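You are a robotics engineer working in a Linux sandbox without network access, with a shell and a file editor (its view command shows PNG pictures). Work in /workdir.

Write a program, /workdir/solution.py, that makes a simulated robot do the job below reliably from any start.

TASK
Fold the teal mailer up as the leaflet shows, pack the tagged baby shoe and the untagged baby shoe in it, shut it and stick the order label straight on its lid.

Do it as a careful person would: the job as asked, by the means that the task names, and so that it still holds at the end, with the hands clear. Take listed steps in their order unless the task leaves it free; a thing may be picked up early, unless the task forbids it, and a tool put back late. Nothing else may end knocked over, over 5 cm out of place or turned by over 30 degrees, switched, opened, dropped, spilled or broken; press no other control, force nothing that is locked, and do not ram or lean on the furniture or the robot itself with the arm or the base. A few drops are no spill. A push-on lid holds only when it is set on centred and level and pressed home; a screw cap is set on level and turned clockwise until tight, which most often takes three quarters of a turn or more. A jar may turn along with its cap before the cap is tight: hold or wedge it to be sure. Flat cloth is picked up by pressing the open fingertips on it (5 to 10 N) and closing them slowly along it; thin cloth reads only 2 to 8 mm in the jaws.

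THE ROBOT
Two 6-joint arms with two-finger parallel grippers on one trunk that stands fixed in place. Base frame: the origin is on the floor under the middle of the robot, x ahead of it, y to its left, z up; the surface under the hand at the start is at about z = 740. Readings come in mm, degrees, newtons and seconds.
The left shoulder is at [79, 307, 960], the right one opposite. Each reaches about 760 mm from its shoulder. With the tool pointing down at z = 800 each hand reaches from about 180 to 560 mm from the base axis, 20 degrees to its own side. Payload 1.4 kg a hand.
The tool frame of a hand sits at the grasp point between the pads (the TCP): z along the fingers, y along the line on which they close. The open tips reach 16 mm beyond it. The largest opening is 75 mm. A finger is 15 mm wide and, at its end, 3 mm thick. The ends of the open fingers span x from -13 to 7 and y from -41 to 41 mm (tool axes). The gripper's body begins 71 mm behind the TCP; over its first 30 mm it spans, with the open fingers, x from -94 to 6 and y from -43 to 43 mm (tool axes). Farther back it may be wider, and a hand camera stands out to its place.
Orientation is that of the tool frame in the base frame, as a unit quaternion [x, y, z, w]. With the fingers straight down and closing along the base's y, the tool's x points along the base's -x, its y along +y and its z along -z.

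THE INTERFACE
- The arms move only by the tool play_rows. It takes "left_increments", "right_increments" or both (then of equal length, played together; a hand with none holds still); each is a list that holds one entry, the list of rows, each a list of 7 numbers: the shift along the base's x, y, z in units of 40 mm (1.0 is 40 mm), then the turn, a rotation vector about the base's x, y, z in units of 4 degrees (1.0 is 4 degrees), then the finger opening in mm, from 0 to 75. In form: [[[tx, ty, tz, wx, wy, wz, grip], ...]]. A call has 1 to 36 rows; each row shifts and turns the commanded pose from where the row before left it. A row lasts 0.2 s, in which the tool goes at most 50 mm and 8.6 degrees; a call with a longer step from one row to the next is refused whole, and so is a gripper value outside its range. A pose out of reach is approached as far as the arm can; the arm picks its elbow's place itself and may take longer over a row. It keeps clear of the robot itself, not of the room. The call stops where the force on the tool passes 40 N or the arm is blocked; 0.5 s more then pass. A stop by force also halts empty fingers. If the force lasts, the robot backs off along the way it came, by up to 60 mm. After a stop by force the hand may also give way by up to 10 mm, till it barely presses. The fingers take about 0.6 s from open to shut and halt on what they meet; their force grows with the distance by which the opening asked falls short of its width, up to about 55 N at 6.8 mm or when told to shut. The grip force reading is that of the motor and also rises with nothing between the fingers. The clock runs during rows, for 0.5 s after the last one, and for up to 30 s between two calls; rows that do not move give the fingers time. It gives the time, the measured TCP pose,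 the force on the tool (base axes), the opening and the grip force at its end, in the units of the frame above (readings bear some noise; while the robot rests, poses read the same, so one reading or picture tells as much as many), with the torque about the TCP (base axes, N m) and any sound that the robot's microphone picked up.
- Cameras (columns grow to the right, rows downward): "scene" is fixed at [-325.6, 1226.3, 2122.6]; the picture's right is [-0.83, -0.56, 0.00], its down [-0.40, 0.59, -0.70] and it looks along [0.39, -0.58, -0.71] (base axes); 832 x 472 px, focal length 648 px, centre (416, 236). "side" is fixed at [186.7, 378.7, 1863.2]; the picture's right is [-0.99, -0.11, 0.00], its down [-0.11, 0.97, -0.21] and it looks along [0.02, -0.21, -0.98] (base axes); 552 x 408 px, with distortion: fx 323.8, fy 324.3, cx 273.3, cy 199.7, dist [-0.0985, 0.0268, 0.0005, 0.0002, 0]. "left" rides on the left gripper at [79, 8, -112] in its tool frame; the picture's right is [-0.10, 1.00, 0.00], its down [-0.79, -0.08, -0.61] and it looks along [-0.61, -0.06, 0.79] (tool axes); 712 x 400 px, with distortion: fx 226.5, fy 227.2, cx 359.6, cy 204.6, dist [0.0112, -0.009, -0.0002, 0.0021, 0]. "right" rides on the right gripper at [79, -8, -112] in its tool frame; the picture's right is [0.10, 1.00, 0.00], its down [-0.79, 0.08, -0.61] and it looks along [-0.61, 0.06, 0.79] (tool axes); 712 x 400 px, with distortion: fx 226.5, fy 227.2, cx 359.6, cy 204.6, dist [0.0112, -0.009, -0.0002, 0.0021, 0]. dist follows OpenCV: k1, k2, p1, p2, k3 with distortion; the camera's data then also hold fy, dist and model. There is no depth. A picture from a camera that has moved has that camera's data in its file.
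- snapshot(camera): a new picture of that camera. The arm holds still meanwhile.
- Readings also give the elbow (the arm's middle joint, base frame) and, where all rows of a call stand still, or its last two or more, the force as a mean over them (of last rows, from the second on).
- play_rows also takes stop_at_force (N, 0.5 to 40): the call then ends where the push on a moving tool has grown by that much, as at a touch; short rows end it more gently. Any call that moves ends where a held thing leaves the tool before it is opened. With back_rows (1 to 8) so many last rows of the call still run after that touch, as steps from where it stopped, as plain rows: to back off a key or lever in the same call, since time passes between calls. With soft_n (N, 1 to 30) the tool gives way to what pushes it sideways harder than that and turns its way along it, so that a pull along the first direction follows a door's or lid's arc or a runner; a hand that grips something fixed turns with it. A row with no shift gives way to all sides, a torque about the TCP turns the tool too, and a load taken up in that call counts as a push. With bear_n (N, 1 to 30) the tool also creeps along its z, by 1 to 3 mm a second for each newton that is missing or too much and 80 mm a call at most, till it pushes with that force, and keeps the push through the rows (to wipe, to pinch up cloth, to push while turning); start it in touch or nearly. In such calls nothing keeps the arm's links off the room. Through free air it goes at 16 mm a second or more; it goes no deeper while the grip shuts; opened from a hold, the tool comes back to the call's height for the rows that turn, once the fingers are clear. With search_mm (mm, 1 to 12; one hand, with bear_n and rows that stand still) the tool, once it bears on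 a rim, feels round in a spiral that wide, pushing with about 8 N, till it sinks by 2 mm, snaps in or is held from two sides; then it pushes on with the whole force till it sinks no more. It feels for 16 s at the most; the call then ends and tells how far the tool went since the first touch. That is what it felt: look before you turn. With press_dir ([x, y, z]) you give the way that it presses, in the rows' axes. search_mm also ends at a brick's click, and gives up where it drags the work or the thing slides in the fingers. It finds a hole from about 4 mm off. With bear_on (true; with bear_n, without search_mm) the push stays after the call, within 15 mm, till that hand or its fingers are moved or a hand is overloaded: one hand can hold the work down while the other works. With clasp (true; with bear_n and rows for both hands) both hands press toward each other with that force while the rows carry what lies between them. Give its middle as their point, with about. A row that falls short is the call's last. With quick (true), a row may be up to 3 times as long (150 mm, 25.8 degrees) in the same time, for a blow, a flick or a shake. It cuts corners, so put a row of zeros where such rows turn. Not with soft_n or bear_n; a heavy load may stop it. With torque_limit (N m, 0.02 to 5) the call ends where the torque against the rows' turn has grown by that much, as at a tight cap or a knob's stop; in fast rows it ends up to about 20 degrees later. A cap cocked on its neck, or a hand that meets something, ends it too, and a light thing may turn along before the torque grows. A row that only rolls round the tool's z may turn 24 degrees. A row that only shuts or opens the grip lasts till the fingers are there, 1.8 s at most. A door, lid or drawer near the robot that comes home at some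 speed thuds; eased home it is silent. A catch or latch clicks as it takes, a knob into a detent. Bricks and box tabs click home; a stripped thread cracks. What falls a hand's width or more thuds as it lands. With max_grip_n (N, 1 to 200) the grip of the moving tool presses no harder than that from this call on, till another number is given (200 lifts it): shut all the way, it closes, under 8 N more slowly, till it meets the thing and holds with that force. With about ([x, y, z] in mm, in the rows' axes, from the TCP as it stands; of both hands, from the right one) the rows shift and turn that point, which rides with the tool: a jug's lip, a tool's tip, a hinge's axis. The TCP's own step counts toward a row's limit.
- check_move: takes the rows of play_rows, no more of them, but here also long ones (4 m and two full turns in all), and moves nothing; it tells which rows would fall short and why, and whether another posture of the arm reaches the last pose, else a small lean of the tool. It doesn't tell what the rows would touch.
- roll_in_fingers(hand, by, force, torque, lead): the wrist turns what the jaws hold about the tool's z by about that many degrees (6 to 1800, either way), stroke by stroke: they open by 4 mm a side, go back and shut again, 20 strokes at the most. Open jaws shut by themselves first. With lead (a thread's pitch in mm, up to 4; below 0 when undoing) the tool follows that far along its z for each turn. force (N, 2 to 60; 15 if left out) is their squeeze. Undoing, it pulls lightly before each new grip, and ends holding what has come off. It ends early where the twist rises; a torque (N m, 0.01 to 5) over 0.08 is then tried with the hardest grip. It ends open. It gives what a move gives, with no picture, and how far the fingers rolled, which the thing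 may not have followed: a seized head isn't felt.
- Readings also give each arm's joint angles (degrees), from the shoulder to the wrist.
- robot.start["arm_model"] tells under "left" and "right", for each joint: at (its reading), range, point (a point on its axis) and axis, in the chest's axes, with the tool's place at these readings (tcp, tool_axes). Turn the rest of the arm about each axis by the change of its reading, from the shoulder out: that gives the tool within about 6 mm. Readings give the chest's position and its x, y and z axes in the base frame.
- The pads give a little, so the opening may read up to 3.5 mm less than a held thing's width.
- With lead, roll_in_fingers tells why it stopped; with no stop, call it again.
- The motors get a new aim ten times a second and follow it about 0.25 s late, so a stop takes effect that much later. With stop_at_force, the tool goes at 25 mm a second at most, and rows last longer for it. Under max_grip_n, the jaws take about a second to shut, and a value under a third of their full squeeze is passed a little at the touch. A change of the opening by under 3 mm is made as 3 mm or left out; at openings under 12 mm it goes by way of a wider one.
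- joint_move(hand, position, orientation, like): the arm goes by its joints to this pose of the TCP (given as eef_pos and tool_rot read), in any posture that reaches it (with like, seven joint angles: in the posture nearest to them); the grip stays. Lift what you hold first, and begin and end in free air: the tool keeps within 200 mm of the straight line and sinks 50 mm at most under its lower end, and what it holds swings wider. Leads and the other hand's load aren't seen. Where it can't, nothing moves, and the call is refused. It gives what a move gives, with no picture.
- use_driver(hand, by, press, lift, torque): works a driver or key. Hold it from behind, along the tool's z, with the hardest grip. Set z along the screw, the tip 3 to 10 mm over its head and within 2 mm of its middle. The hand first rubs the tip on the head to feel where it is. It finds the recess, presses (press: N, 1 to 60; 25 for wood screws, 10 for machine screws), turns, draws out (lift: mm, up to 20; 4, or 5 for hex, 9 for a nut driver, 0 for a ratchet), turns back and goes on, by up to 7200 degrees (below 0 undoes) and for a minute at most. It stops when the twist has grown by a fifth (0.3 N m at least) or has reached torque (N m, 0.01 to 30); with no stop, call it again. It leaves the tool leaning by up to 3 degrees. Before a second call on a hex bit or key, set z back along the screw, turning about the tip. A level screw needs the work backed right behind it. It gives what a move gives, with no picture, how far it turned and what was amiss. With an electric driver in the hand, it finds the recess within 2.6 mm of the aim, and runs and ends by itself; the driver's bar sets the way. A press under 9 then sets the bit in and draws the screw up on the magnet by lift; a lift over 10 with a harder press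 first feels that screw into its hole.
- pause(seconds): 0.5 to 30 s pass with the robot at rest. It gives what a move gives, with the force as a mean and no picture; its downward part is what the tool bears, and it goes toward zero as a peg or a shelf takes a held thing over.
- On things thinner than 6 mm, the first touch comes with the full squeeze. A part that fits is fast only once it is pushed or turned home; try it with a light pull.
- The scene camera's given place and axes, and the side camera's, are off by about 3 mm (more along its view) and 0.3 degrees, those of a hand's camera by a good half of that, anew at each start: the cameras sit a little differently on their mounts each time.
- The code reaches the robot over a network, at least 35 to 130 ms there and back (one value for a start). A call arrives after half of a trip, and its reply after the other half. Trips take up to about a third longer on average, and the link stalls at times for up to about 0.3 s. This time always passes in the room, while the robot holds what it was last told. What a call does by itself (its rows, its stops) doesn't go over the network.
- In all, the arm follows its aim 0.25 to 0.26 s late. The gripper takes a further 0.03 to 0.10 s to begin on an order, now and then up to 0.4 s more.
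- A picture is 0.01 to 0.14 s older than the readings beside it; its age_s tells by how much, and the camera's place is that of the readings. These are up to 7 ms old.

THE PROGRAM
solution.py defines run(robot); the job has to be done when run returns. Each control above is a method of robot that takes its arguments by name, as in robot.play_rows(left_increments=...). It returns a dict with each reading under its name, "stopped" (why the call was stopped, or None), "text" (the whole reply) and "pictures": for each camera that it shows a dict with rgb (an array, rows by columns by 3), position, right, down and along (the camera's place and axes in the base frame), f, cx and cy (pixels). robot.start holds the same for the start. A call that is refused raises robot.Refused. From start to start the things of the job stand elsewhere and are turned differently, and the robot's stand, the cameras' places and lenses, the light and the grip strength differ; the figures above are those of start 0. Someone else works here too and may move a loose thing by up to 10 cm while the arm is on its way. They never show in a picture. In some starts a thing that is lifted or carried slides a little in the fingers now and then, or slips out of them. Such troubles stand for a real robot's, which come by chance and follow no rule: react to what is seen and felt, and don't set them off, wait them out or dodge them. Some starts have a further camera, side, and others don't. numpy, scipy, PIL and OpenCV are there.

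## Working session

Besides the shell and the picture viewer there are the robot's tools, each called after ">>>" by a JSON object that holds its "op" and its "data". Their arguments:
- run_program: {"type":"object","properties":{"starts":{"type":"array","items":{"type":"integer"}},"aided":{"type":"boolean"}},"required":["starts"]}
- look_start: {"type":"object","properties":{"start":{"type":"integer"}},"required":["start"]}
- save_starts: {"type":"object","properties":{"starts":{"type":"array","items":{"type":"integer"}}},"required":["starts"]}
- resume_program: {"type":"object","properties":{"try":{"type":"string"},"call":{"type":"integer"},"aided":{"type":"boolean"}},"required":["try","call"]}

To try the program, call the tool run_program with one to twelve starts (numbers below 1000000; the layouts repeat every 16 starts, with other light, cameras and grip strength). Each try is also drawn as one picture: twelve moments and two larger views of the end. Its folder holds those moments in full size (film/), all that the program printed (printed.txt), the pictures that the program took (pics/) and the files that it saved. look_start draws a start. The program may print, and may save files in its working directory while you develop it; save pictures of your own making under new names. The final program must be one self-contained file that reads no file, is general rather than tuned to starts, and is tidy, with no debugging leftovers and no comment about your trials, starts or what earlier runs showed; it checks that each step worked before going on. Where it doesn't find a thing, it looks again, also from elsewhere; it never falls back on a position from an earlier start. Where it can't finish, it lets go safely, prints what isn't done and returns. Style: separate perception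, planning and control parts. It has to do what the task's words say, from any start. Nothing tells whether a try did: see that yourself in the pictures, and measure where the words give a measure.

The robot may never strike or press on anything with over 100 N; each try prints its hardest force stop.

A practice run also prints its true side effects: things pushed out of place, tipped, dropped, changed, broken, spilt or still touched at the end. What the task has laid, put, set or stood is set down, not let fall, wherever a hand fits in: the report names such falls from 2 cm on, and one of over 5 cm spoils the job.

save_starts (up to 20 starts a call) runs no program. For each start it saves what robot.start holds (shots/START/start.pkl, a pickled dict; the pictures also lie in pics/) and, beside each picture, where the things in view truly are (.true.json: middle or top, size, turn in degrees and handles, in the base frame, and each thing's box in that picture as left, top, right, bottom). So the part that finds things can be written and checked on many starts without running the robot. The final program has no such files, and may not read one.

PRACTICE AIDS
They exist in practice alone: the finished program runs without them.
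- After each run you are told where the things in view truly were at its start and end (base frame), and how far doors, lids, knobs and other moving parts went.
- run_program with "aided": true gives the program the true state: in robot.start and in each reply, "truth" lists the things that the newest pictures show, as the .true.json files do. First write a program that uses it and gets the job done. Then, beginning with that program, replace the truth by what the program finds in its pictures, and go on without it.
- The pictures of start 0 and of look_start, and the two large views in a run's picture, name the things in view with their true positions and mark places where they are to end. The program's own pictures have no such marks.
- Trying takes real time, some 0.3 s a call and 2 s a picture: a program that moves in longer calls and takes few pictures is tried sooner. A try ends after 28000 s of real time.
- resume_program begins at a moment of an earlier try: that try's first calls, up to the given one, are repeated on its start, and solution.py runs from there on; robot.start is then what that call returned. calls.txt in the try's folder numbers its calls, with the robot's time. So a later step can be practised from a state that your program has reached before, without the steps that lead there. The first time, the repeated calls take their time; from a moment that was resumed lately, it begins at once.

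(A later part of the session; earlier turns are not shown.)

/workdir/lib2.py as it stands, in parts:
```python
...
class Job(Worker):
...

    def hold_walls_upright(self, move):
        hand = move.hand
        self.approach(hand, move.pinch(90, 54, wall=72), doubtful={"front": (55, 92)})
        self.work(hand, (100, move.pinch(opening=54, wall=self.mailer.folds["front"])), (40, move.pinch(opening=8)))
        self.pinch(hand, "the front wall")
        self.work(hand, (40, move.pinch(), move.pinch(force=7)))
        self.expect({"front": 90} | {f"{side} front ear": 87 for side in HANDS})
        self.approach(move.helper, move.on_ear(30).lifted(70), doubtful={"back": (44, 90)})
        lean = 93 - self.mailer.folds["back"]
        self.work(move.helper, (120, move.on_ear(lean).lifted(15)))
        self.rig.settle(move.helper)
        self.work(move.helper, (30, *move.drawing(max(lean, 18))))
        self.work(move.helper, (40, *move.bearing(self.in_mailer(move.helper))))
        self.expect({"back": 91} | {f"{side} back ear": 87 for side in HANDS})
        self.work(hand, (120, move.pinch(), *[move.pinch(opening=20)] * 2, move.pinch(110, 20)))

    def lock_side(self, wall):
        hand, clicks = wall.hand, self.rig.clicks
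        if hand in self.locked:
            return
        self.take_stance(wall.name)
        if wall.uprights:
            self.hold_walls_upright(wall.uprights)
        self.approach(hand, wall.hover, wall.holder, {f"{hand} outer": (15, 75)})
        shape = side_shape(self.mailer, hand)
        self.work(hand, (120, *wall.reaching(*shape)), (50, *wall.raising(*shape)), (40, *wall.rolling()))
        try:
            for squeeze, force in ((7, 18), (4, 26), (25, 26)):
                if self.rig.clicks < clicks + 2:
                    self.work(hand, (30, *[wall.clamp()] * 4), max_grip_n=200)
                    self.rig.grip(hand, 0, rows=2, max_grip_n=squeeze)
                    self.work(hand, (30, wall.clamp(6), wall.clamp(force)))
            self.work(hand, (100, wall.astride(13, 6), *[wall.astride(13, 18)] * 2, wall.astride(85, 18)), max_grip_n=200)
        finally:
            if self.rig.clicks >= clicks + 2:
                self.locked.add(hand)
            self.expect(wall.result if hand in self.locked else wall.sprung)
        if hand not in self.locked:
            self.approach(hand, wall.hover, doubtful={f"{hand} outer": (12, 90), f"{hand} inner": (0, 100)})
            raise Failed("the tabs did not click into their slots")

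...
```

```bash
cd /workdir && awk '$1>=581 && $1<=596' runs/087_start42/trace.txt | sed -e 's/lock_side/ls/; s/hold_walls_upright/hwu/' | cut -c1-220; echo;  awk '$1>=626' runs/087_start42/trace.txt | sed -e 's/lock_side/ls/; s/hold_walls_upright/hwu/' | cut -c1-220; sed -n '/STEP 11/,$p' runs/087_start45/log.txt | cut -c1-300; cat tmp/cb.py
```

```text
582 t1072 ls:2571 L(idle) goal[-81.  -4.  56.] d[-0.8  2.7  1.1] f[-0.  1. 10.] w74.7 | R goal[ 76. -20.  15.] d[0.6 2.9 0.1] f[-0.  1.  2.] w22.0
583 t1074 ls:2575 L(idle) goal[-81.  -4.  56.] d[-1.5  2.2  1.1] f[-0.  1.  8.] w74.7 | R goal[ 84. -20.  14.] d[-2.   5.  -2.5] f[-3.  1.  1.] w5.6
584 t1075 ls:2576/grip:2166 L(idle) goal[-81.  -4.  56.] d[-1.5  2.2  1.1] f[-0.  1.  7.] w74.7 | R goal[ 84. -20.  14.] d[-2.1  4.9 -2.7] f[-1. -1.  1.] w6.2
585 t1076 ls:2577 L(idle) goal[-81.  -4.  56.] d[-1.4  2.4  1. ] f[-0.  1.  6.] w74.7 | R goal[ 84. -20.  14.] d[-3.5  0.8 -6.4] f[ 1. -1. 13.] w6.2
586 t1078 ls:2575 L(idle) goal[-81.  -4.  56.] d[-1.3  2.3  1. ] f[-1. -0.  9.] w74.7 | R goal[ 84. -20.  14.] d[-2.4  4.8 -3.1] f[-1.  1. -1.] w5.6
587 t1079 ls:2576/grip:2166 L(idle) goal[-81.  -4.  56.] d[-1.3  2.2  1. ] f[-2.  2.  8.] w74.7 | R goal[ 84. -20.  14.] d[-2.5  4.6 -2.9] f[-0.  1. -1.] w6.2
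588 t1082 ls:2577 L(idle) goal[-81.  -4.  56.] d[-1.1  2.2  1. ] f[1. 1. 7.] w74.7 | R goal[ 82. -19.  -1.] d[0. 0. 0.] f[-1.  1. 14.] w6.5
589 t1084 let_go:2641/let_go:2290 L(idle) goal[-81.  -4.  56.] d[-1.1  2.2  1. ] f[0. 1. 8.] w74.7 | R goal[ 82. -19.  -1.] d[6.9 0.3 0.1] f[ 0.  0. 16.] w20.5
590 t1090 let_go:2641/let_go:2292/rest:2251/travel:2228/rest:2251/travel:2244 L(idle) goal[-81.  -4.  56.] d[-0.1 -5.5 -3.6] f[ 0. -0.  1.] w74.7 | R goal[568. -53. 195.] d[ 40.2 -24.2 -52.9] f[0. 0. 0.] w75.0
591 t1092 let_go:2641/let_go:2292/rest:2251/travel:2229/find_command:2187 L(idle) goal[-81.  -4.  56.] d[-0.2 -5.7 -3.7] f[-0. -0.  0.] w74.7 | R goal[568. -53. 195.] d[ 41.3 -20.  -51.8] f[-0.  0. -0.] w75.0
592 t1094 let_go:2641/let_go:2292/rest:2251/travel:2229/find_command:2187 L(idle) goal[-81.  -4.  56.] d[-0.2 -6.  -3.9] f[ 1. -0.  2.] w74.7 | R goal[568. -53. 195.] d[ 41.3 -20.7 -54. ] f[-0.  0.  1.] w75.0
593 t1096 let_go:2641/let_go:2292/rest:2251/travel:2244 L(idle) goal[-81.  -4.  56.] d[-0.3 -6.6 -4. ] f[1. 1. 1.] w74.7 | R goal[568. -53. 195.] d[ 0.4 -6.  -8.8] f[ 1.  1. -0.] w75.0
594 t1097 let_go:2641/let_go:2290 L goal[-82. -11.  51.] d[-0.9 -0.4 -0.7] f[-1.  1. -0.] w74.7
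595 t1103 let_go:2641/let_go:2292/rest:2251/travel:2244 L goal[-192.  -46.  195.] d[-0.3  0.5 -0.4] f[ 1. -2. -1.] w74.7
596 t1108 ls:2568/hwu:2548/approach:2270/travel:2244 R goal[ 45. -72.  90.] d[ 0.4 -3.6 -4.6] f[-2.  2.  1.] w53.9

626 t1176 ls:2575 L(idle) goal[-93.  -1.  56.] d[ -2.  -11.9 -11.2] f[-1.  0. -0.] w75.0 | R goal[ 84. -20.  14.] d[-0.6 -2.7 -6.6] f[-1.  0.  0.] w5.3
627 t1177 ls:2576/grip:2166 L(idle) goal[-93.  -1.  56.] d[ -1.8 -11.9 -11.2] f[-2.  1.  0.] w75.0 | R goal[ 84. -20.  14.] d[-0.9 -2.5 -6. ] f[-3.  0. -1.] w6.2
628 t1178 ls:2577 L(idle) goal[-93.  -1.  56.] d[ -1.8 -11.9 -11.2] f[-1.  1. -0.] w75.0 | R goal[ 84. -20.  14.] d[ -0.4  -5.9 -11.4] f[ 1. -1. 11.] w6.2
629 t1180 ls:2575 L(idle) goal[-93.  -1.  56.] d[ -1.8 -11.9 -11.3] f[0. 2. 0.] w75.0 | R goal[ 84. -20.  14.] d[ 0.7 -2.5 -7.8] f[-1.  0. -0.] w5.3
630 t1182 ls:2576/grip:2166 L(idle) goal[-93.  -1.  56.] d[ -1.8 -11.9 -11.3] f[-1.  1.  0.] w75.0 | R goal[ 84. -20.  14.] d[-0.6 -2.2 -6. ] f[-1.  0. -1.] w6.2
631 t1183 ls:2577 L(idle) goal[-93.  -1.  56.] d[ -1.6 -12.  -11.3] f[-0.  0.  0.] w75.0 | R goal[ 85. -25.  -0.] d[0. 0. 0.] f[ 1. -1. 12.] w6.2
632 t1185 let_go:2641/let_go:2290 L(idle) goal[-93.  -1.  56.] d[ -1.6 -12.  -11.3] f[-0. -0.  0.] w75.0 | R goal[ 84. -23.   3.] d[0. 0. 0.] f[-0.  1.  0.] w20.1
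633 t1186 let_go:2641/let_go:2290 L goal[-94. -13.  45.] d[-2.  -1.  -1.8] f[0. 0. 0.] w75.0
634 t1187 let_go:2641/let_go:2292/rest:2251/travel:2241/rest:2251/travel:2228/rest:2251/travel:2244 R goal[ 84. -23.   1.] d[0. 0. 0.] f[-1.  1. 10.] w20.1
STEP 11 call 220 t=445 cpu=30 choose places for the box
  stances (340,55,-5)=10 (380,140,-81)=2 (305,45,-90)=50 (380,185,-90)=0 (340,155,-90)=7 left None
STEP 12 call 220 t=445 cpu=33 turn the mailer
  look 224 l (353,57,-14) mv 3/0 err(1,1,0) tilt 0 F=72/72 Rbe=0/-6 [n224 ov0.94]  0.4s
  pinch the front wall 1.1
  look 230 l (375,138,-81) mv 6/0 err(0,-0,1) tilt 0 Lbe=0/-5 [n221 ov0.92]  0.4s
   probe after 231 box moved(-0,0,-1) tilt 0 B=57 F=73 label(318,-4,14) z[74. 76.] tilt0 l:d[-0.  1.  0.] r:d[-2. -1. -1.]
STEP 13 call 231 t=470 cpu=34 fold the right front ear
  look 235 rl (375,138,-81) mv 1/0 err(1,0,1) tilt 0 Lbe=0/-5 [n464 ov0.93]  0.6s
  look 238 r (376,139,-81) mv 2/0 err(-1,1,0) tilt 0 Lbe=0/-5 [n220 ov0.92]  0.4s
  pinch the ear 1.1
  look 245 r (374,137,-82) mv 3/0 err(1,1,-0) tilt 0 Rfe=80/80 [n259 ov0.95]  0.4s
STEP 14 call 245 t=502 cpu=36 fold the right back ear
  look 249 l (373,137,-82) mv 1/0 err(0,0,-0) tilt 0 F=73/73 [n314 ov0.93]  0.3s
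  pinch the front wall 1.0
  look 256 l (302,106,-88) mv 2/0 err(0,0,-0) tilt 0  [n365 ov0.95]  0.3s
  look 258 l (302,106,-88) mv 0/0 err(1,0,-0) tilt 0 F=73/73 [n347 ov0.96]  0.3s
  pinch the front wall 1.0
  ! 261 None ["left hand out of reach, approached as far as the arm can: row 1 (row 1: the arm would meet the robot's body; short by 7.0 mm and 0.0 degrees)"] [0.3, 0.5, 0.6] [0.8, 0.0, 0.1] fold_ear:2515/take_stance:2423/carry:2453
>> Trouble trying to fold the right back ear: a move was cut short (out of reach).
  look 269 l (288,101,-88) mv 15/0 err(1,0,-0) tilt 0 F=73/73 [n367 ov0.96]  0.5s
  ! 270 None ["left hand out of reach, approached as far as the arm can: row 3 (row 3: the arm would meet the robot's body; short by 3.0 mm and 0.0 degrees)"] [-0.4, 0.5, 1.2] [1.4, 0.4, 0.9] fold_ear:2515/take_stance:2423/carry:2451
>> Trouble trying to fold the right back ear: a move was cut short (out of reach).
  ! 277 None ["left hand out of reach, approached as far as the arm can: row 13 (row 13: the arm would meet the robot's body; short by 10.0 mm and 2.0 degrees)"] [0.3, -0.7, -0.1] [-0.3, -1.1, 1.1] fold_ear:2515/take_stance:2423/carry:2450/approach:2270/travel:2244
>> Trouble trying to fold the right back ear: a move was cut short (out of reach).
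GAVE UP
TRUE tagged b(-341,249,83)z21 untagged(-425,138,-93)z21 order la(287,98,20)z75 Rw=95 Rbe=-4 lid=-63 T=89 B=55 Rfe=76 Rt=0 Ro=0 Ri=0 F=55 Lfe=-2 Lo=0 Lt=-0 Lbe=-4 Li=0 Lw=90
END call 284 t=576 cpu=40
import sys,pickle;sys.path.insert(0,'/workdir')
from lib2 import *
np.set_printoptions(suppress=True,precision=0,linewidth=200)
NAMES=['f1','f2','palm','motor','stalk','wrist','lower','upper'];PARTS=[*FINGERS,PALM,MOTOR,STALK,WRIST_JOINTS,LOWER_LINK,UPPER_LINK]
def parts(hand,q,w=0):
    s=arm_spheres(hand,q,w);return ' '.join(f'{n}={Blocks(STAND).clearance(s[p]):.0f}' for n,p in zip(NAMES,PARTS))
if __name__=='__main__':
    d,n=pickle.load(open('/workdir/runs/087_start42/ck_19.pkl','rb'));m=d['rig'].models['right']
    F=planar(338,189,-90)
    for f in (0,6,12,18,26):
        w=INNER_WALLS[0].clamp(f).on(F);q=m.joints(w.tool);qc=q+pushing_torque('right',w)/Arm.STIFFNESS
        print(f,q,qc,forward('right',qc)[:3,3]-forward('right',q)[:3,3],parts('right',qc))
```

```bash
cd /workdir && for s in 32 33 34 35 36 37 40 41 44 45; do echo $s; grep "raise_edge:2474" runs/087_start$s/trace.txt | sed -e 's/ t[0-9]* [a-z_]*:[0-9]*\/raise_edge:2474//' -e 's/ w0.0//g' | cut -c1-170; done
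```

```text
32
114 L(idle) goal[-30.  30.   2.] d[-3.2  4.9 -1.8] f[ 0.  8. 21.] | R goal[ -30. -123.    0.] d[-0.6  3.6 -0.3] f[ 1. -5.  1.]
129 L goal[130. 190.   2.] d[-3.2  2.3  0.3] f[5. 0. 2.] | R(idle) goal[-10. 155.   2.] d[-4.6 -5.7 -2.9] f[-3. -4. 15.]
139 L goal[-130.  190.    2.] d[5.2 0.  0.4] f[-5.  1.  0.] | R(idle) goal[-10. 155.   2.] d[-5.  -5.1 -2.6] f[ 2. -0. 11.]
144 L goal[-130.  190.    2.] d[ 2.5  0.8 -0.1] f[-5. -0.  4.] | R(idle) goal[-10. 155.   2.] d[-6.2 -3.4 -2. ] f[ 2. -0. 10.]
154 L goal[-10. 298.   0.] d[-0.9 -1.3 -0.2] f[-0.  5.  4.] | R(idle) goal[-10. 155.   2.] d[-5.3 -5.2 -2.6] f[-1. -6. 16.]
268 L(idle) goal[-25.  -5.   2.] d[ 0.4 -3.1  2.4] f[-5. -1. 20.] | R goal[209.  -8.   0.] d[-2.2 -1.8 -0.3] f[ 4. -1.  1.]
286 L goal[-208.   -8.    0.] d[-1.  -3.8 -0.2] f[-4.  0.  4.] | R(idle) goal[ 25. -30.   2.] d[-1.8 -4.4 -2.3] f[ 3. -2. 16.]
33
151 L(idle) goal[-30.  30.   2.] d[-3.4  2.  -3.8] f[-1.  5. 18.] | R goal[ -30. -123.    0.] d[-0.8  3.5  1.2] f[ 0. -7.  2.]
156 L(idle) goal[-30.  30.   2.] d[-3.4  2.2 -3.7] f[-0.  5. 17.] | R goal[ -30. -123.    0.] d[-0.6  2.8  1.3] f[-1. -8.  3.]
171 L goal[130. 190.   2.] d[-3.8  2.4  0.1] f[ 5. -0.  0.] | R(idle) goal[-10. 155.   2.] d[ 0.  -3.  -1.1] f[-4. -3. 14.]
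181 L goal[-130.  190.    2.] d[11.   0.9  0.9] f[-4. -0.  2.] | R(idle) goal[-10. 155.   2.] d[-7.5 -3.8 -0.5] f[ 1. -1.  9.]
191 L goal[-10. 298.   0.] d[-1.5 -4.  -0.2] f[2. 5. 3.] | R(idle) goal[-10. 155.   2.] d[-8.4  0.2 -1.3] f[-2. -2. 13.]
292 L(idle) goal[-25.  -5.   2.] d[-1.  -2.4 -0.3] f[-4. -0. 21.] | R goal[209.  -8.   0.] d[-1.9 -2.5  1.1] f[ 4. -0.  2.]
297 L(idle) goal[-25.  -5.   2.] d[-2.6 -2.9 -0.1] f[-6. -0. 18.] | R goal[209.  -8.   0.] d[-3.2 -1.9  0.8] f[ 5. -2.  2.]
315 L goal[-208.   -8.    0.] d[ 3.3 -2.3  0. ] f[-4. -1.  1.] | R(idle) goal[ 25. -30.   2.] d[ 7.1 -2.1  0.3] f[ 5. -1. 18.]
34
130 L(idle) goal[-30.  30.   2.] d[-3.1  2.3 -1.7] f[ 0.  6. 20.] | R goal[ -30. -123.    0.] d[-0.9  3.1  0.9] f[-1. -6.  2.]
145 L goal[130. 190.   2.] d[-3.4  2.8  0.9] f[ 6. -1.  1.] | R(idle) goal[-10. 155.   2.] d[-1.  -3.3 -2.5] f[-5. -3. 16.]
155 L goal[-146.  191.    3.] d[0. 0. 0.] f[0. 0. 0.]
173 L goal[-130.  190.    2.] d[5.5 0.2 0.7] f[-4.  1.  2.] | R(idle) goal[-10. 155.   2.] d[ 2.1 -2.9 -2.7] f[ 3. -1. 13.]
183 L goal[-10. 298.   0.] d[-0.4  0.8  0.4] f[0. 4. 5.] | R(idle) goal[-10. 155.   2.] d[ 2.1 -2.4 -2.6] f[-1. -4. 14.]
271 L(idle) goal[-25.  -5.   2.] d[-1.7 -1.1  2.1] f[-6. -1. 21.] | R goal[209.  -8.   0.] d[-2.7 -1.3  0.7] f[ 4. -2.  1.]
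299 L goal[-209.   -8.    0.] d[ 1.7 -0.9  0.6] f[-5. -1.  2.] | R(idle) goal[ 25. -30.   2.] d[ 3.8 -1.6 -0.4] f[ 5. -0. 18.]
304 L goal[-209.   -8.    0.] d[ 3.2 -1.   0.6] f[-5. -1.  1.] | R(idle) goal[ 25. -30.   2.] d[ 5.4 -3.8 -0.3] f[ 5. -2. 17.]
35
135 L(idle) goal[-30.  30.   2.] d[-3.1  2.8 -1.8] f[-2.  6. 19.] | R goal[ -30. -123.    0.] d[-1.6  4.4 -0.5] f[-2. -7.  1.]
150 L goal[130. 190.   2.] d[-3.2  2.2  0. ] f[ 5.  1. -0.] | R(idle) goal[-10. 155.   2.] d[-2.4 -2.  -3.4] f[-3. -1. 12.]
173 L goal[-130.  190.   -2.] d[ 3.7 -1.2  1.3] f[-6.  0.  1.] | R(idle) goal[-10. 155.   2.] d[-1.5 -4.8 -3.4] f[ 2. -1. 11.]
183 L goal[-10. 298.   0.] d[-3.3 -3.4 -0.9] f[1. 6. 4.] | R(idle) goal[-10. 155.   2.] d[-2.5 -5.9 -3.6] f[-1. -6. 15.]
272 L(idle) goal[-25.  -5.   2.] d[-3.7 -2.9  1.7] f[-4. -1. 21.] | R goal[209.  -8.   0.] d[-2.3 -3.8 -0.6] f[ 3. -2. -0.]
290 L goal[-208.   -8.    0.] d[ 2.7 -0.9 -0.5] f[-5.  1. -0.] | R(idle) goal[ 25. -30.   2.] d[ 2.9 -4.3 -2.5] f[ 3. -1. 16.]
36
102 L(idle) goal[-30.  30.   2.] d[-3.4  0.9 -2.7] f[ 0.  3. 18.] | R goal[ -30. -123.    0.] d[-0.3  2.8  0.2] f[ 0. -6.  1.]
117 L goal[130. 190.   2.] d[-2.5  2.7 -0.2] f[7. 1. 0.] | R(idle) goal[-10. 155.   2.] d[-2.8 -1.9 -3.1] f[-3. -2. 14.]
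127 L goal[-130.  190.    2.] d[4.5 2.1 0.8] f[-4.  0.  0.] | R(idle) goal[-10. 155.   2.] d[-3.6 -0.8 -2.8] f[ 3.  0. 11.]
132 L goal[-130.  190.    2.] d[4.3 3.6 0.2] f[-4. -1.  2.] | R(idle) goal[-10. 155.   2.] d[-3.8 -1.1 -2.8] f[ 2. -1. 12.]
142 L goal[-10. 298.   0.] d[-3.1 -5.  -1.2] f[-1.  5.  4.] | R(idle) goal[-10. 155.   2.] d[-4.4 -3.8 -3.1] f[-1. -5. 16.]
231 L(idle) goal[-25.  -5.   2.] d[-1.1 -3.7  0.5] f[-4. -1. 20.] | R goal[209.  -8.   0.] d[-1.5 -0.9 -0.1] f[ 5. -1.  2.]
249 L goal[-209.   -8.    0.] d[ 3.6 -2.3 -0.6] f[-3. -0.  2.] | R(idle) goal[ 25. -30.   2.] d[ 0.3 -3.7 -1.6] f[ 3. -2. 15.]
37
111 L goal[  30. -123.    0.] d[2.8 2.7 0.3] f[-0. -5.  2.] | R(idle) goal[30. 30.  2.] d[ 3.7  2.7 -3. ] f[ 1.  4. 16.]
126 L(idle) goal[ 10. 155.   2.] d[ 4.9 -2.3 -2.2] f[ 4. -3. 16.] | R goal[-130.  190.    2.] d[ 3.5  2.4 -0.2] f[-4.  1.  0.]
136 L(idle) goal[ 10. 155.   2.] d[ 6.6 -1.2 -2.3] f[-3. -1. 13.] | R goal[130. 190.  -2.] d[-2.4  1.6 -1.6] f[6. 2. 1.]
146 L(idle) goal[ 10. 155.   2.] d[ 3.8 -0.5 -1.8] f[-1. -3. 14.] | R goal[ 10. 298.   0.] d[-0.1 -3.1  0.2] f[1. 6. 3.]
244 L(idle) goal[-25.  -5.   2.] d[-1.  -3.3  1. ] f[-5. -1. 20.] | R goal[208.  -8.   0.] d[-2.3 -1.5 -0.1] f[ 5. -1.  1.]
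262 L goal[-209.   -8.    0.] d[ 2.8 -1.3  0.5] f[-4. -0.  3.] | R(idle) goal[ 25. -30.   2.] d[ 3.  -1.8 -1.7] f[ 3. -1. 17.]
40
134 L(idle) goal[-30.  30.   2.] d[-0.8  1.2 -2.5] f[ 1.  4. 17.] | R goal[ -30. -123.    0.] d[-0.   2.9  0.7] f[ 1. -6.  2.]
149 L goal[130. 190.   2.] d[-2.8  2.   0.2] f[ 5. -0.  0.] | R(idle) goal[-10. 155.   2.] d[-1.3 -2.3 -3.6] f[-5. -3. 15.]
159 L goal[-130.  190.   -2.] d[ 1.3  1.6 -0.4] f[-5.  0. -1.] | R(idle) goal[-10. 155.   2.] d[-5.1 -0.1 -3. ] f[ 1.  2. 10.]
169 L goal[-10. 298.   0.] d[-2.3 -3.5 -0.1] f[1. 5. 1.] | R(idle) goal[-10. 155.   2.] d[-2.3 -1.7 -2.8] f[-0. -5. 15.]
268 L(idle) goal[-25.  -5.   2.] d[-0.3 -3.6  0.9] f[-5. -1. 20.] | R goal[208.  -8.   0.] d[-2.4 -1.   0.5] f[ 4. -1.  0.]
286 L goal[-209.   -8.    0.] d[ 4.  -1.8  0.2] f[-4.  2.  1.] | R(idle) goal[ 25. -30.   2.] d[ 0.  -2.3 -2.1] f[ 3. -1. 16.]
41
119 L(idle) goal[-30.  30.   2.] d[-2.1  0.6 -3.5] f[ 0.  4. 16.] | R goal[ -30. -123.    0.] d[-1.6  3.1  0.4] f[-1. -7.  4.]
134 L goal[130. 190.   2.] d[-2.8  1.8  0.1] f[ 6. -0.  0.] | R(idle) goal[-10. 155.   2.] d[ 0.4 -0.  -2.6] f[-4. -0. 14.]
144 L goal[-130.  190.    2.] d[ 4.5  1.9 -0.5] f[-5.  0. -0.] | R(idle) goal[-10. 155.   2.] d[-6.  -0.9 -1.8] f[2. 1. 9.]
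154 L goal[-10. 298.   0.] d[ 0.1 -0.7 -0.9] f[2. 6. 5.] | R(idle) goal[-10. 155.   2.] d[-6.4 -2.2 -2.4] f[-2. -4. 15.]
277 L(idle) goal[-25.  -5.   2.] d[ 1.8 -2.8  0.2] f[-3. -1. 19.] | R goal[209.  -8.   0.] d[-1.9 -0.7  0.2] f[ 6. -0.  1.]
295 L goal[-208.   -8.    0.] d[ 2.8 -1.3 -0.7] f[-5.  0.  1.] | R(idle) goal[ 25. -30.   2.] d[ 1.2 -1.5 -1.8] f[ 3. -0. 17.]
44
197 L(idle) goal[-30.  30.   2.] d[-1.7  1.8 -1.4] f[ 1.  6. 19.] | R goal[ -30. -123.    0.] d[-1.3  2.6  1.3] f[-1. -8.  2.]
212 L goal[130. 190.   2.] d[-3.5  0.6  0.7] f[ 7. -1.  0.] | R(idle) goal[-10. 155.   2.] d[-1.7 -0.4 -1.2] f[-4. -2. 12.]
222 L goal[-130.  190.   -2.] d[ 1.8  0.8 -1.2] f[-7. -1.  1.] | R(idle) goal[-10. 155.   2.] d[-8.7  1.1 -1.2] f[ 2.  1. 10.]
45
158 L(idle) goal[-30.  30.   2.] d[-2.9  2.3 -0.9] f[ 0.  6. 19.] | R goal[ -30. -123.    0.] d[1.5 3.1 0. ] f[-0. -7.  2.]
173 L goal[130. 190.   2.] d[-3.6  0.4  0.3] f[6. 1. 1.] | R(idle) goal[-10. 155.   2.] d[-1.1  0.8 -2.2] f[-2. -1. 11.]
183 L goal[-130.  190.    2.] d[16.4  4.4 -0. ] f[-3.  2.  2.] | R(idle) goal[-10. 155.   2.] d[-5.8  1.2 -1.5] f[ 2.  1. 10.]
188 L goal[-130.  190.    2.] d[12.1  5.1 -0.1] f[-3. -0.  1.] | R(idle) goal[-10. 155.   2.] d[-9.7  0.8 -1.4] f[1. 1. 8.]
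198 L goal[-10. 298.   0.] d[-2.  -3.9 -0.7] f[0. 5. 1.] | R(idle) goal[-10. 155.   2.] d[-17.4   1.9  -1.5] f[-1. -1. 10.]
```

```bash
cd /workdir && wc -l src/*.py && cat src/a_geometry.py
```

```text
   320 src/a_geometry.py
   120 src/b_mailer.py
   616 src/c_perception.py
   573 src/d_recipes.py
   372 src/d_routes.py
   294 src/e_control.py
   529 src/f_job.py
  2824 total
"""Folds a card mailer, packs two baby shoes in it, shuts it and labels it.

The parts, in order: geometry, models of the things, perception, planning, control, the job.
"""

import contextlib
import copy
import itertools
import re

import cv2
import numpy as np
from scipy.optimize import least_squares
from scipy.spatial.transform import Rotation

# =============================================================================
# Geometry (mm and degrees; poses are 4 x 4 matrices)
# =============================================================================

X, Y, Z = np.eye(3)
HANDS = ("left", "right")
SIDE = {"left": 1, "right": -1}
OTHER = {"left": "right", "right": "left"}
TABLE_Z = 740.0


class Failed(Exception):
    """A step could not be done."""


def unit(v):
    v = np.asarray(v, float)
    return v / np.linalg.norm(v, axis=-1, keepdims=True)


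def cosd(angle):
    return np.cos(np.radians(angle))


def sind(angle):
    return np.sin(np.radians(angle))


def wrap(angle):
    return (angle + 180.0) % 360.0 - 180.0


def pose(rotation=np.eye(3), position=(0, 0, 0)):
    matrix = np.eye(4)
    matrix[:3, :3] = rotation
    matrix[:3, 3] = position
    return matrix


def shift(x=0.0, y=0.0, z=0.0):
    return pose(position=(x, y, z))


def spin(vector):
    """Rotation matrix of a rotation vector in degrees."""
    return cv2.Rodrigues(np.radians(np.asarray(vector, float)))[0]


def spin_vector(rotation):
    return np.degrees(Rotation.from_matrix(rotation).as_rotvec())


def turn(axis, angle, about=(0, 0, 0)):
    rotation = spin(np.asarray(axis, float) * angle)
    return pose(rotation, np.asarray(about) - rotation @ about)


def invert(matrix):
    return pose(matrix[:3, :3].T, -matrix[:3, :3].T @ matrix[:3, 3])


def apply(matrix, points):
    return np.asarray(points, float) @ matrix[:3, :3].T + matrix[:3, 3]


def planar(x, y, yaw):
    """Frame lying on the table."""
    return shift(x, y, TABLE_Z) @ turn(Z, yaw)


def heading(matrix):
    return np.degrees(np.arctan2(matrix[1, 0], matrix[0, 0]))


def gap(a, b):
    """Distance and angle between two poses."""
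    return (np.linalg.norm(a[:3, 3] - b[:3, 3]),
            np.linalg.norm(spin_vector(b[:3, :3] @ a[:3, :3].T)))


def blend(a, b, t):
    rotation = spin(t * spin_vector(b[:3, :3] @ a[:3, :3].T)) @ a[:3, :3]
    return pose(rotation, a[:3, 3] + t * (b[:3, 3] - a[:3, 3]))


def place(rotation, tool_point, target):
    """Tool pose of this rotation that puts a point of the tool on the target."""
    return pose(rotation, np.asarray(target, float) - rotation @ tool_point)


def facing(z, x):
    """Rotation with this z axis and its x axis as near as may be to the given one."""
    z = unit(z)
    x = unit(np.asarray(x, float) - z * (z @ x))
    return np.array([x, np.cross(z, x), z]).T


def rectangle(x0, x1, y0, y1):
    return np.array([[x0, y0], [x1, y0], [x1, y1], [x0, y1]], float)


def raised(points, z=0.0):
    return np.c_[points, np.full(len(points), z)]


class Blocks:
    """Oriented boxes, each given as (frame, lowest corner, highest corner)."""

    def __init__(self, boxes):
        self.inverses = np.array([invert(frame) for frame, _, _ in boxes])
        self.low, self.high = (np.array([box[k] for box in boxes], float)[:, None] for k in (1, 2))

    def distance(self, points):
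        """Distance of each point from the nearest box, negative inside it."""
        local = points @ self.inverses[:, :3, :3].transpose(0, 2, 1) + self.inverses[:, None, :3, 3]
        outside = np.maximum(self.low - local, local - self.high)
        return (np.linalg.norm(np.maximum(outside, 0), axis=2) + np.minimum(outside.max(2), 0)).min(0)

    def clearance(self, spheres):
        return (self.distance(spheres[:, :3]) - spheres[:, 3]).min()


# =============================================================================
# Arm kinematics
# =============================================================================

DOWN = np.diag([-1.0, 1.0, -1.0])
TIP = np.array([0.0, 0.0, 16.0])
JOINT_RANGE = np.array([[-148, 173], [-88, 118], [22, 175], [-88, 88], [2, 178], [-118, 118.0]])
UPPER_ARM = 264.0
FOREARM = np.array([245.0, 0.0, 60.0])
WRIST = 74.0
WRIST_IN_TOOL = np.array([-44.0, 0.0, -166.3])


def arm_root(hand):
    return np.array([60.0, 300.0 * SIDE[hand], 960.0])


def chain(hand, q):
    """Tool pose, and the places of shoulder, elbow and the two wrist joints."""
    side = SIDE[hand]
    swing = spin(Z * -side * q[0])
    shoulder = arm_root(hand) + swing @ (20.0, 0, 0)
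    elbow = shoulder + swing @ spin(Y * q[1]) @ (0, 0, UPPER_ARM)
    wrist = elbow + swing @ spin(Y * (q[1] + q[2] - 90)) @ FOREARM
    pitched = swing @ spin(Y * (q[1] + q[2] + q[3] - 180))
    cross = wrist - pitched @ (0, 0, WRIST)
    rotation = pitched @ spin(X * side * (q[4] - 90)) @ spin(Z * side * q[5]) @ DOWN
    return pose(rotation, cross - rotation @ WRIST_IN_TOOL), np.array([shoulder, elbow, wrist, cross])


def forward(hand, q):
    return chain(hand, q)[0]


def inverse(hand, tool):
    """Joint angles for a tool pose; a pose beyond reach gives a straight elbow."""
    side = SIDE[hand]
    cross = apply(tool, WRIST_IN_TOOL) - arm_root(hand)
    azimuth = np.degrees(np.arctan2(cross[1], cross[0]))
    m = spin(Z * -azimuth) @ tool[:3, :3] @ DOWN
    lean = np.degrees(np.arcsin(np.clip(-m[1, 2], -1, 1)))
    pitch = np.degrees(np.arctan2(m[0, 2], m[2, 2]))
    roll = np.degrees(np.arctan2(m[1, 0], m[1, 1]))
    out = np.hypot(cross[0], cross[1]) - 20 + WRIST * sind(pitch)
    up = cross[2] + WRIST * cosd(pitch)
    forearm = np.linalg.norm(FOREARM)
    bend = np.arccos(np.clip((out**2 + up**2 - UPPER_ARM**2 - forearm**2) / (2 * UPPER_ARM * forearm), -1, 1))
    shoulder = np.degrees(np.arctan2(out, up)
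                          - np.arctan2(forearm * np.sin(bend), UPPER_ARM + forearm * np.cos(bend)))
    elbow = np.degrees(bend + np.arctan2(FOREARM[2], FOREARM[0]))
    return np.array([-side * azimuth, shoulder, elbow, pitch + 180 - shoulder - elbow,
                     90 + side * lean, side * roll])


def joint_torque(hand, q, point, force):
    """Torques (N m) with which the joints make a point of the tool exert a force."""
    tool, (shoulder, elbow, wrist, cross) = chain(hand, q)
    side = SIDE[hand]
    swing = spin(Z * -side * q[0])
    pitched = swing @ spin(Y * (q[1] + q[2] + q[3] - 180))
    axes = np.array([-side * Z, *[swing[:, 1]] * 3, side * pitched[:, 0], -side * tool[:3, 2]])
    levers = apply(tool, point) - np.array([arm_root(hand), shoulder, elbow, wrist, cross, cross])
    return np.cross(axes, levers) @ force / 1000


def joint_margin(q):
    return min((q - JOINT_RANGE[:, 0]).min(), (JOINT_RANGE[:, 1] - q).min())


def gravity_torque(hand, q):
    """Rough torque (N m) of the arm's own weight on each joint."""
    tool, joints = chain(hand, q)
    swing = spin(Z * -SIDE[hand] * q[0])
    out = joints @ swing[:, 0]
    grip = apply(tool, (-44, 0, -100))
    masses = np.array([1.3, 1.0, 0.5, 1.0])
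    places = np.array([out[:2].mean(), out[1:3].mean(), out[3], grip @ swing[:, 0]])
    pitching = [masses[i:] @ (places[i:] - out[i]) for i in range(3)]
    leaning = -SIDE[hand] * (grip - joints[3]) @ swing[:, 1] * cosd(q[1] + q[2] + q[3] - 180)
    return 0.00981 * np.array([0, *pitching, leaning, 0])


def beads(a, b, radius, count):
    """Spheres (x, y, z, radius) along a line."""
    return np.c_[np.linspace(a, b, count), np.broadcast_to(radius, count)]


_FINGER = np.vstack([beads((3, 2, 13), (-3, 11, -60), np.linspace(3, 12, 8), 8),
                     beads((-5, 2, 13), (-74, 11, -60), np.linspace(3, 12, 10), 10),
                     beads((-20, 8, -40), (-35, 8, -40), 9, 2), beads((-20, 11, -60), (-56, 11, -60), 12, 3),
                     [[2, 22, -61, 5]]])
_PALM = np.vstack([beads((-78, y, -86), (-10, y, -86), 20, 4) for y in (-27, 0, 27)]
                  + [beads((2, -38, -64), (2, 38, -64), 4, 2)])
_MOTOR = beads((-44, 0, -120), (-44, 0, -175), 33, 3)
_STALK = np.vstack([beads((0, 0, -125), (65, 0, -125), 15, 4), [[88, 0, -124, 24]]])

# The parts among an arm's spheres.
_ENDS = np.cumsum([0, len(_FINGER), len(_FINGER), len(_PALM), len(_MOTOR), len(_STALK), 3, 5, 4])
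*FINGERS, PALM, MOTOR, STALK, WRIST_JOINTS, LOWER_LINK, UPPER_LINK = map(slice, _ENDS, _ENDS[1:])
HAND, BELOW_ELBOW = slice(WRIST_JOINTS.stop), slice(LOWER_LINK.stop)


def arm_spheres(hand, q, opening):
    """Spheres that cover an arm, from the fingers to the shoulder."""
    tool, (shoulder, elbow, wrist, cross) = chain(hand, q)
    local = np.vstack([(_FINGER + (0, opening / 2, 0, 0)) * (1, sign, 1, 1) for sign in (1, -1)]
                      + [_PALM, _MOTOR, _STALK])
    swing = spin(Z * -SIDE[hand] * q[0])
    ahead = np.cross(swing[:, 1], unit(wrist - cross))
    crook = elbow + swing @ spin(Y * (q[1] + q[2] - 90)) @ (50, 0, FOREARM[2])
    return np.vstack([carried(tool, local),
                      [[*(cross + reach * ahead), 37] for reach in (45, 72)], [[*wrist, 50]],
                      beads(crook, wrist, 38, 5), beads(elbow, shoulder, 48, 4)])


def carried(frame, spheres):
    return np.c_[apply(frame, spheres[:, :3]), spheres[:, 3]]


def clearance(a, b):
    """Smallest gap between two sets of spheres."""
    return (np.linalg.norm(a[:, None, :3] - b[:, :3], axis=2) - a[:, 3:] - b[:, 3]).min()


def own_gap(spheres):
    """Gap between a hand and its own upper arm."""
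    return clearance(spheres[:STALK.stop], spheres[UPPER_LINK])


class ArmModel:
    """Maps motor readings to the true poses of a hand and its camera.

    Its parameters: the joints' offsets, their sag under load, and errors in the camera's mount and the arm's."""

    PLAY = np.array([0.18, 0.06, 0.03, 0.08, 0.08, 0.08])
    PRIOR = np.array([0.0] * 6 + [0.05, 0.05, 0.3, 0.3] + [0.0] * 12)
    SPREAD = np.array([0.3, 1, 1, 4, 4, 4] + [0.03, 0.05, 0.2, 0.2] + [2] * 3 + [0.2] * 3 + [12, 12, 6, 1, 1, 1])

    def __init__(self, hand, mount):
        self.hand, self.mount = hand, mount
        self.finger_shift = np.zeros(3)
        self.adopt(self.PRIOR)

    def adopt(self, params):
        self.params = params
        self.true_mount = pose(spin(params[13:16]) @ self.mount[:3, :3], self.mount[:3, 3] + params[10:13])
        self.root = shift(*params[16:19]) @ turn(params[19:22], 1, arm_root(self.hand))
        return self

    def joint_error(self, torque, lag=0.0):
        return self.params[:6] + np.r_[0, self.params[6:10], 0] * torque + self.PLAY * np.tanh(lag / 0.2)

    def camera(self, posture):
        q, torque, lag = posture
        return self.root @ forward(self.hand, q + self.joint_error(torque, lag)) @ self.true_mount

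    def camera_in_tool(self):
        return shift(*self.finger_shift) @ self.mount

    def tool(self, posture):
        return self.camera(posture) @ invert(self.camera_in_tool())

    def tool_at(self, q):
        return self.tool((q, gravity_torque(self.hand, q), 0.0))

    def joints(self, tool):
        """Motor angles at which the fingers truly take this pose."""
        q = inverse(self.hand, invert(self.root) @ tool @ self.camera_in_tool() @ invert(self.true_mount))
        return q - self.joint_error(gravity_torque(self.hand, q - self.params[:6]))

    def reach(self, tool):
        """The same within the joints' ranges: at a limit the fingertips keep their place and the hand leans."""
        low, high = JOINT_RANGE.T + [[2], [-2]]
        q = self.joints(tool)
        for _ in range(12):
            if joint_margin(q) > 1.5:
                break
            q = self.joints(place(self.tool_at(np.clip(q, low, high))[:3, :3], TIP, apply(tool, TIP)))
        return np.clip(q, low, high)

    def spheres(self, q, opening):
        """Spheres that cover the arm at these motor angles."""
        return carried(self.root, arm_spheres(self.hand, q + self.params[:6], opening))
```

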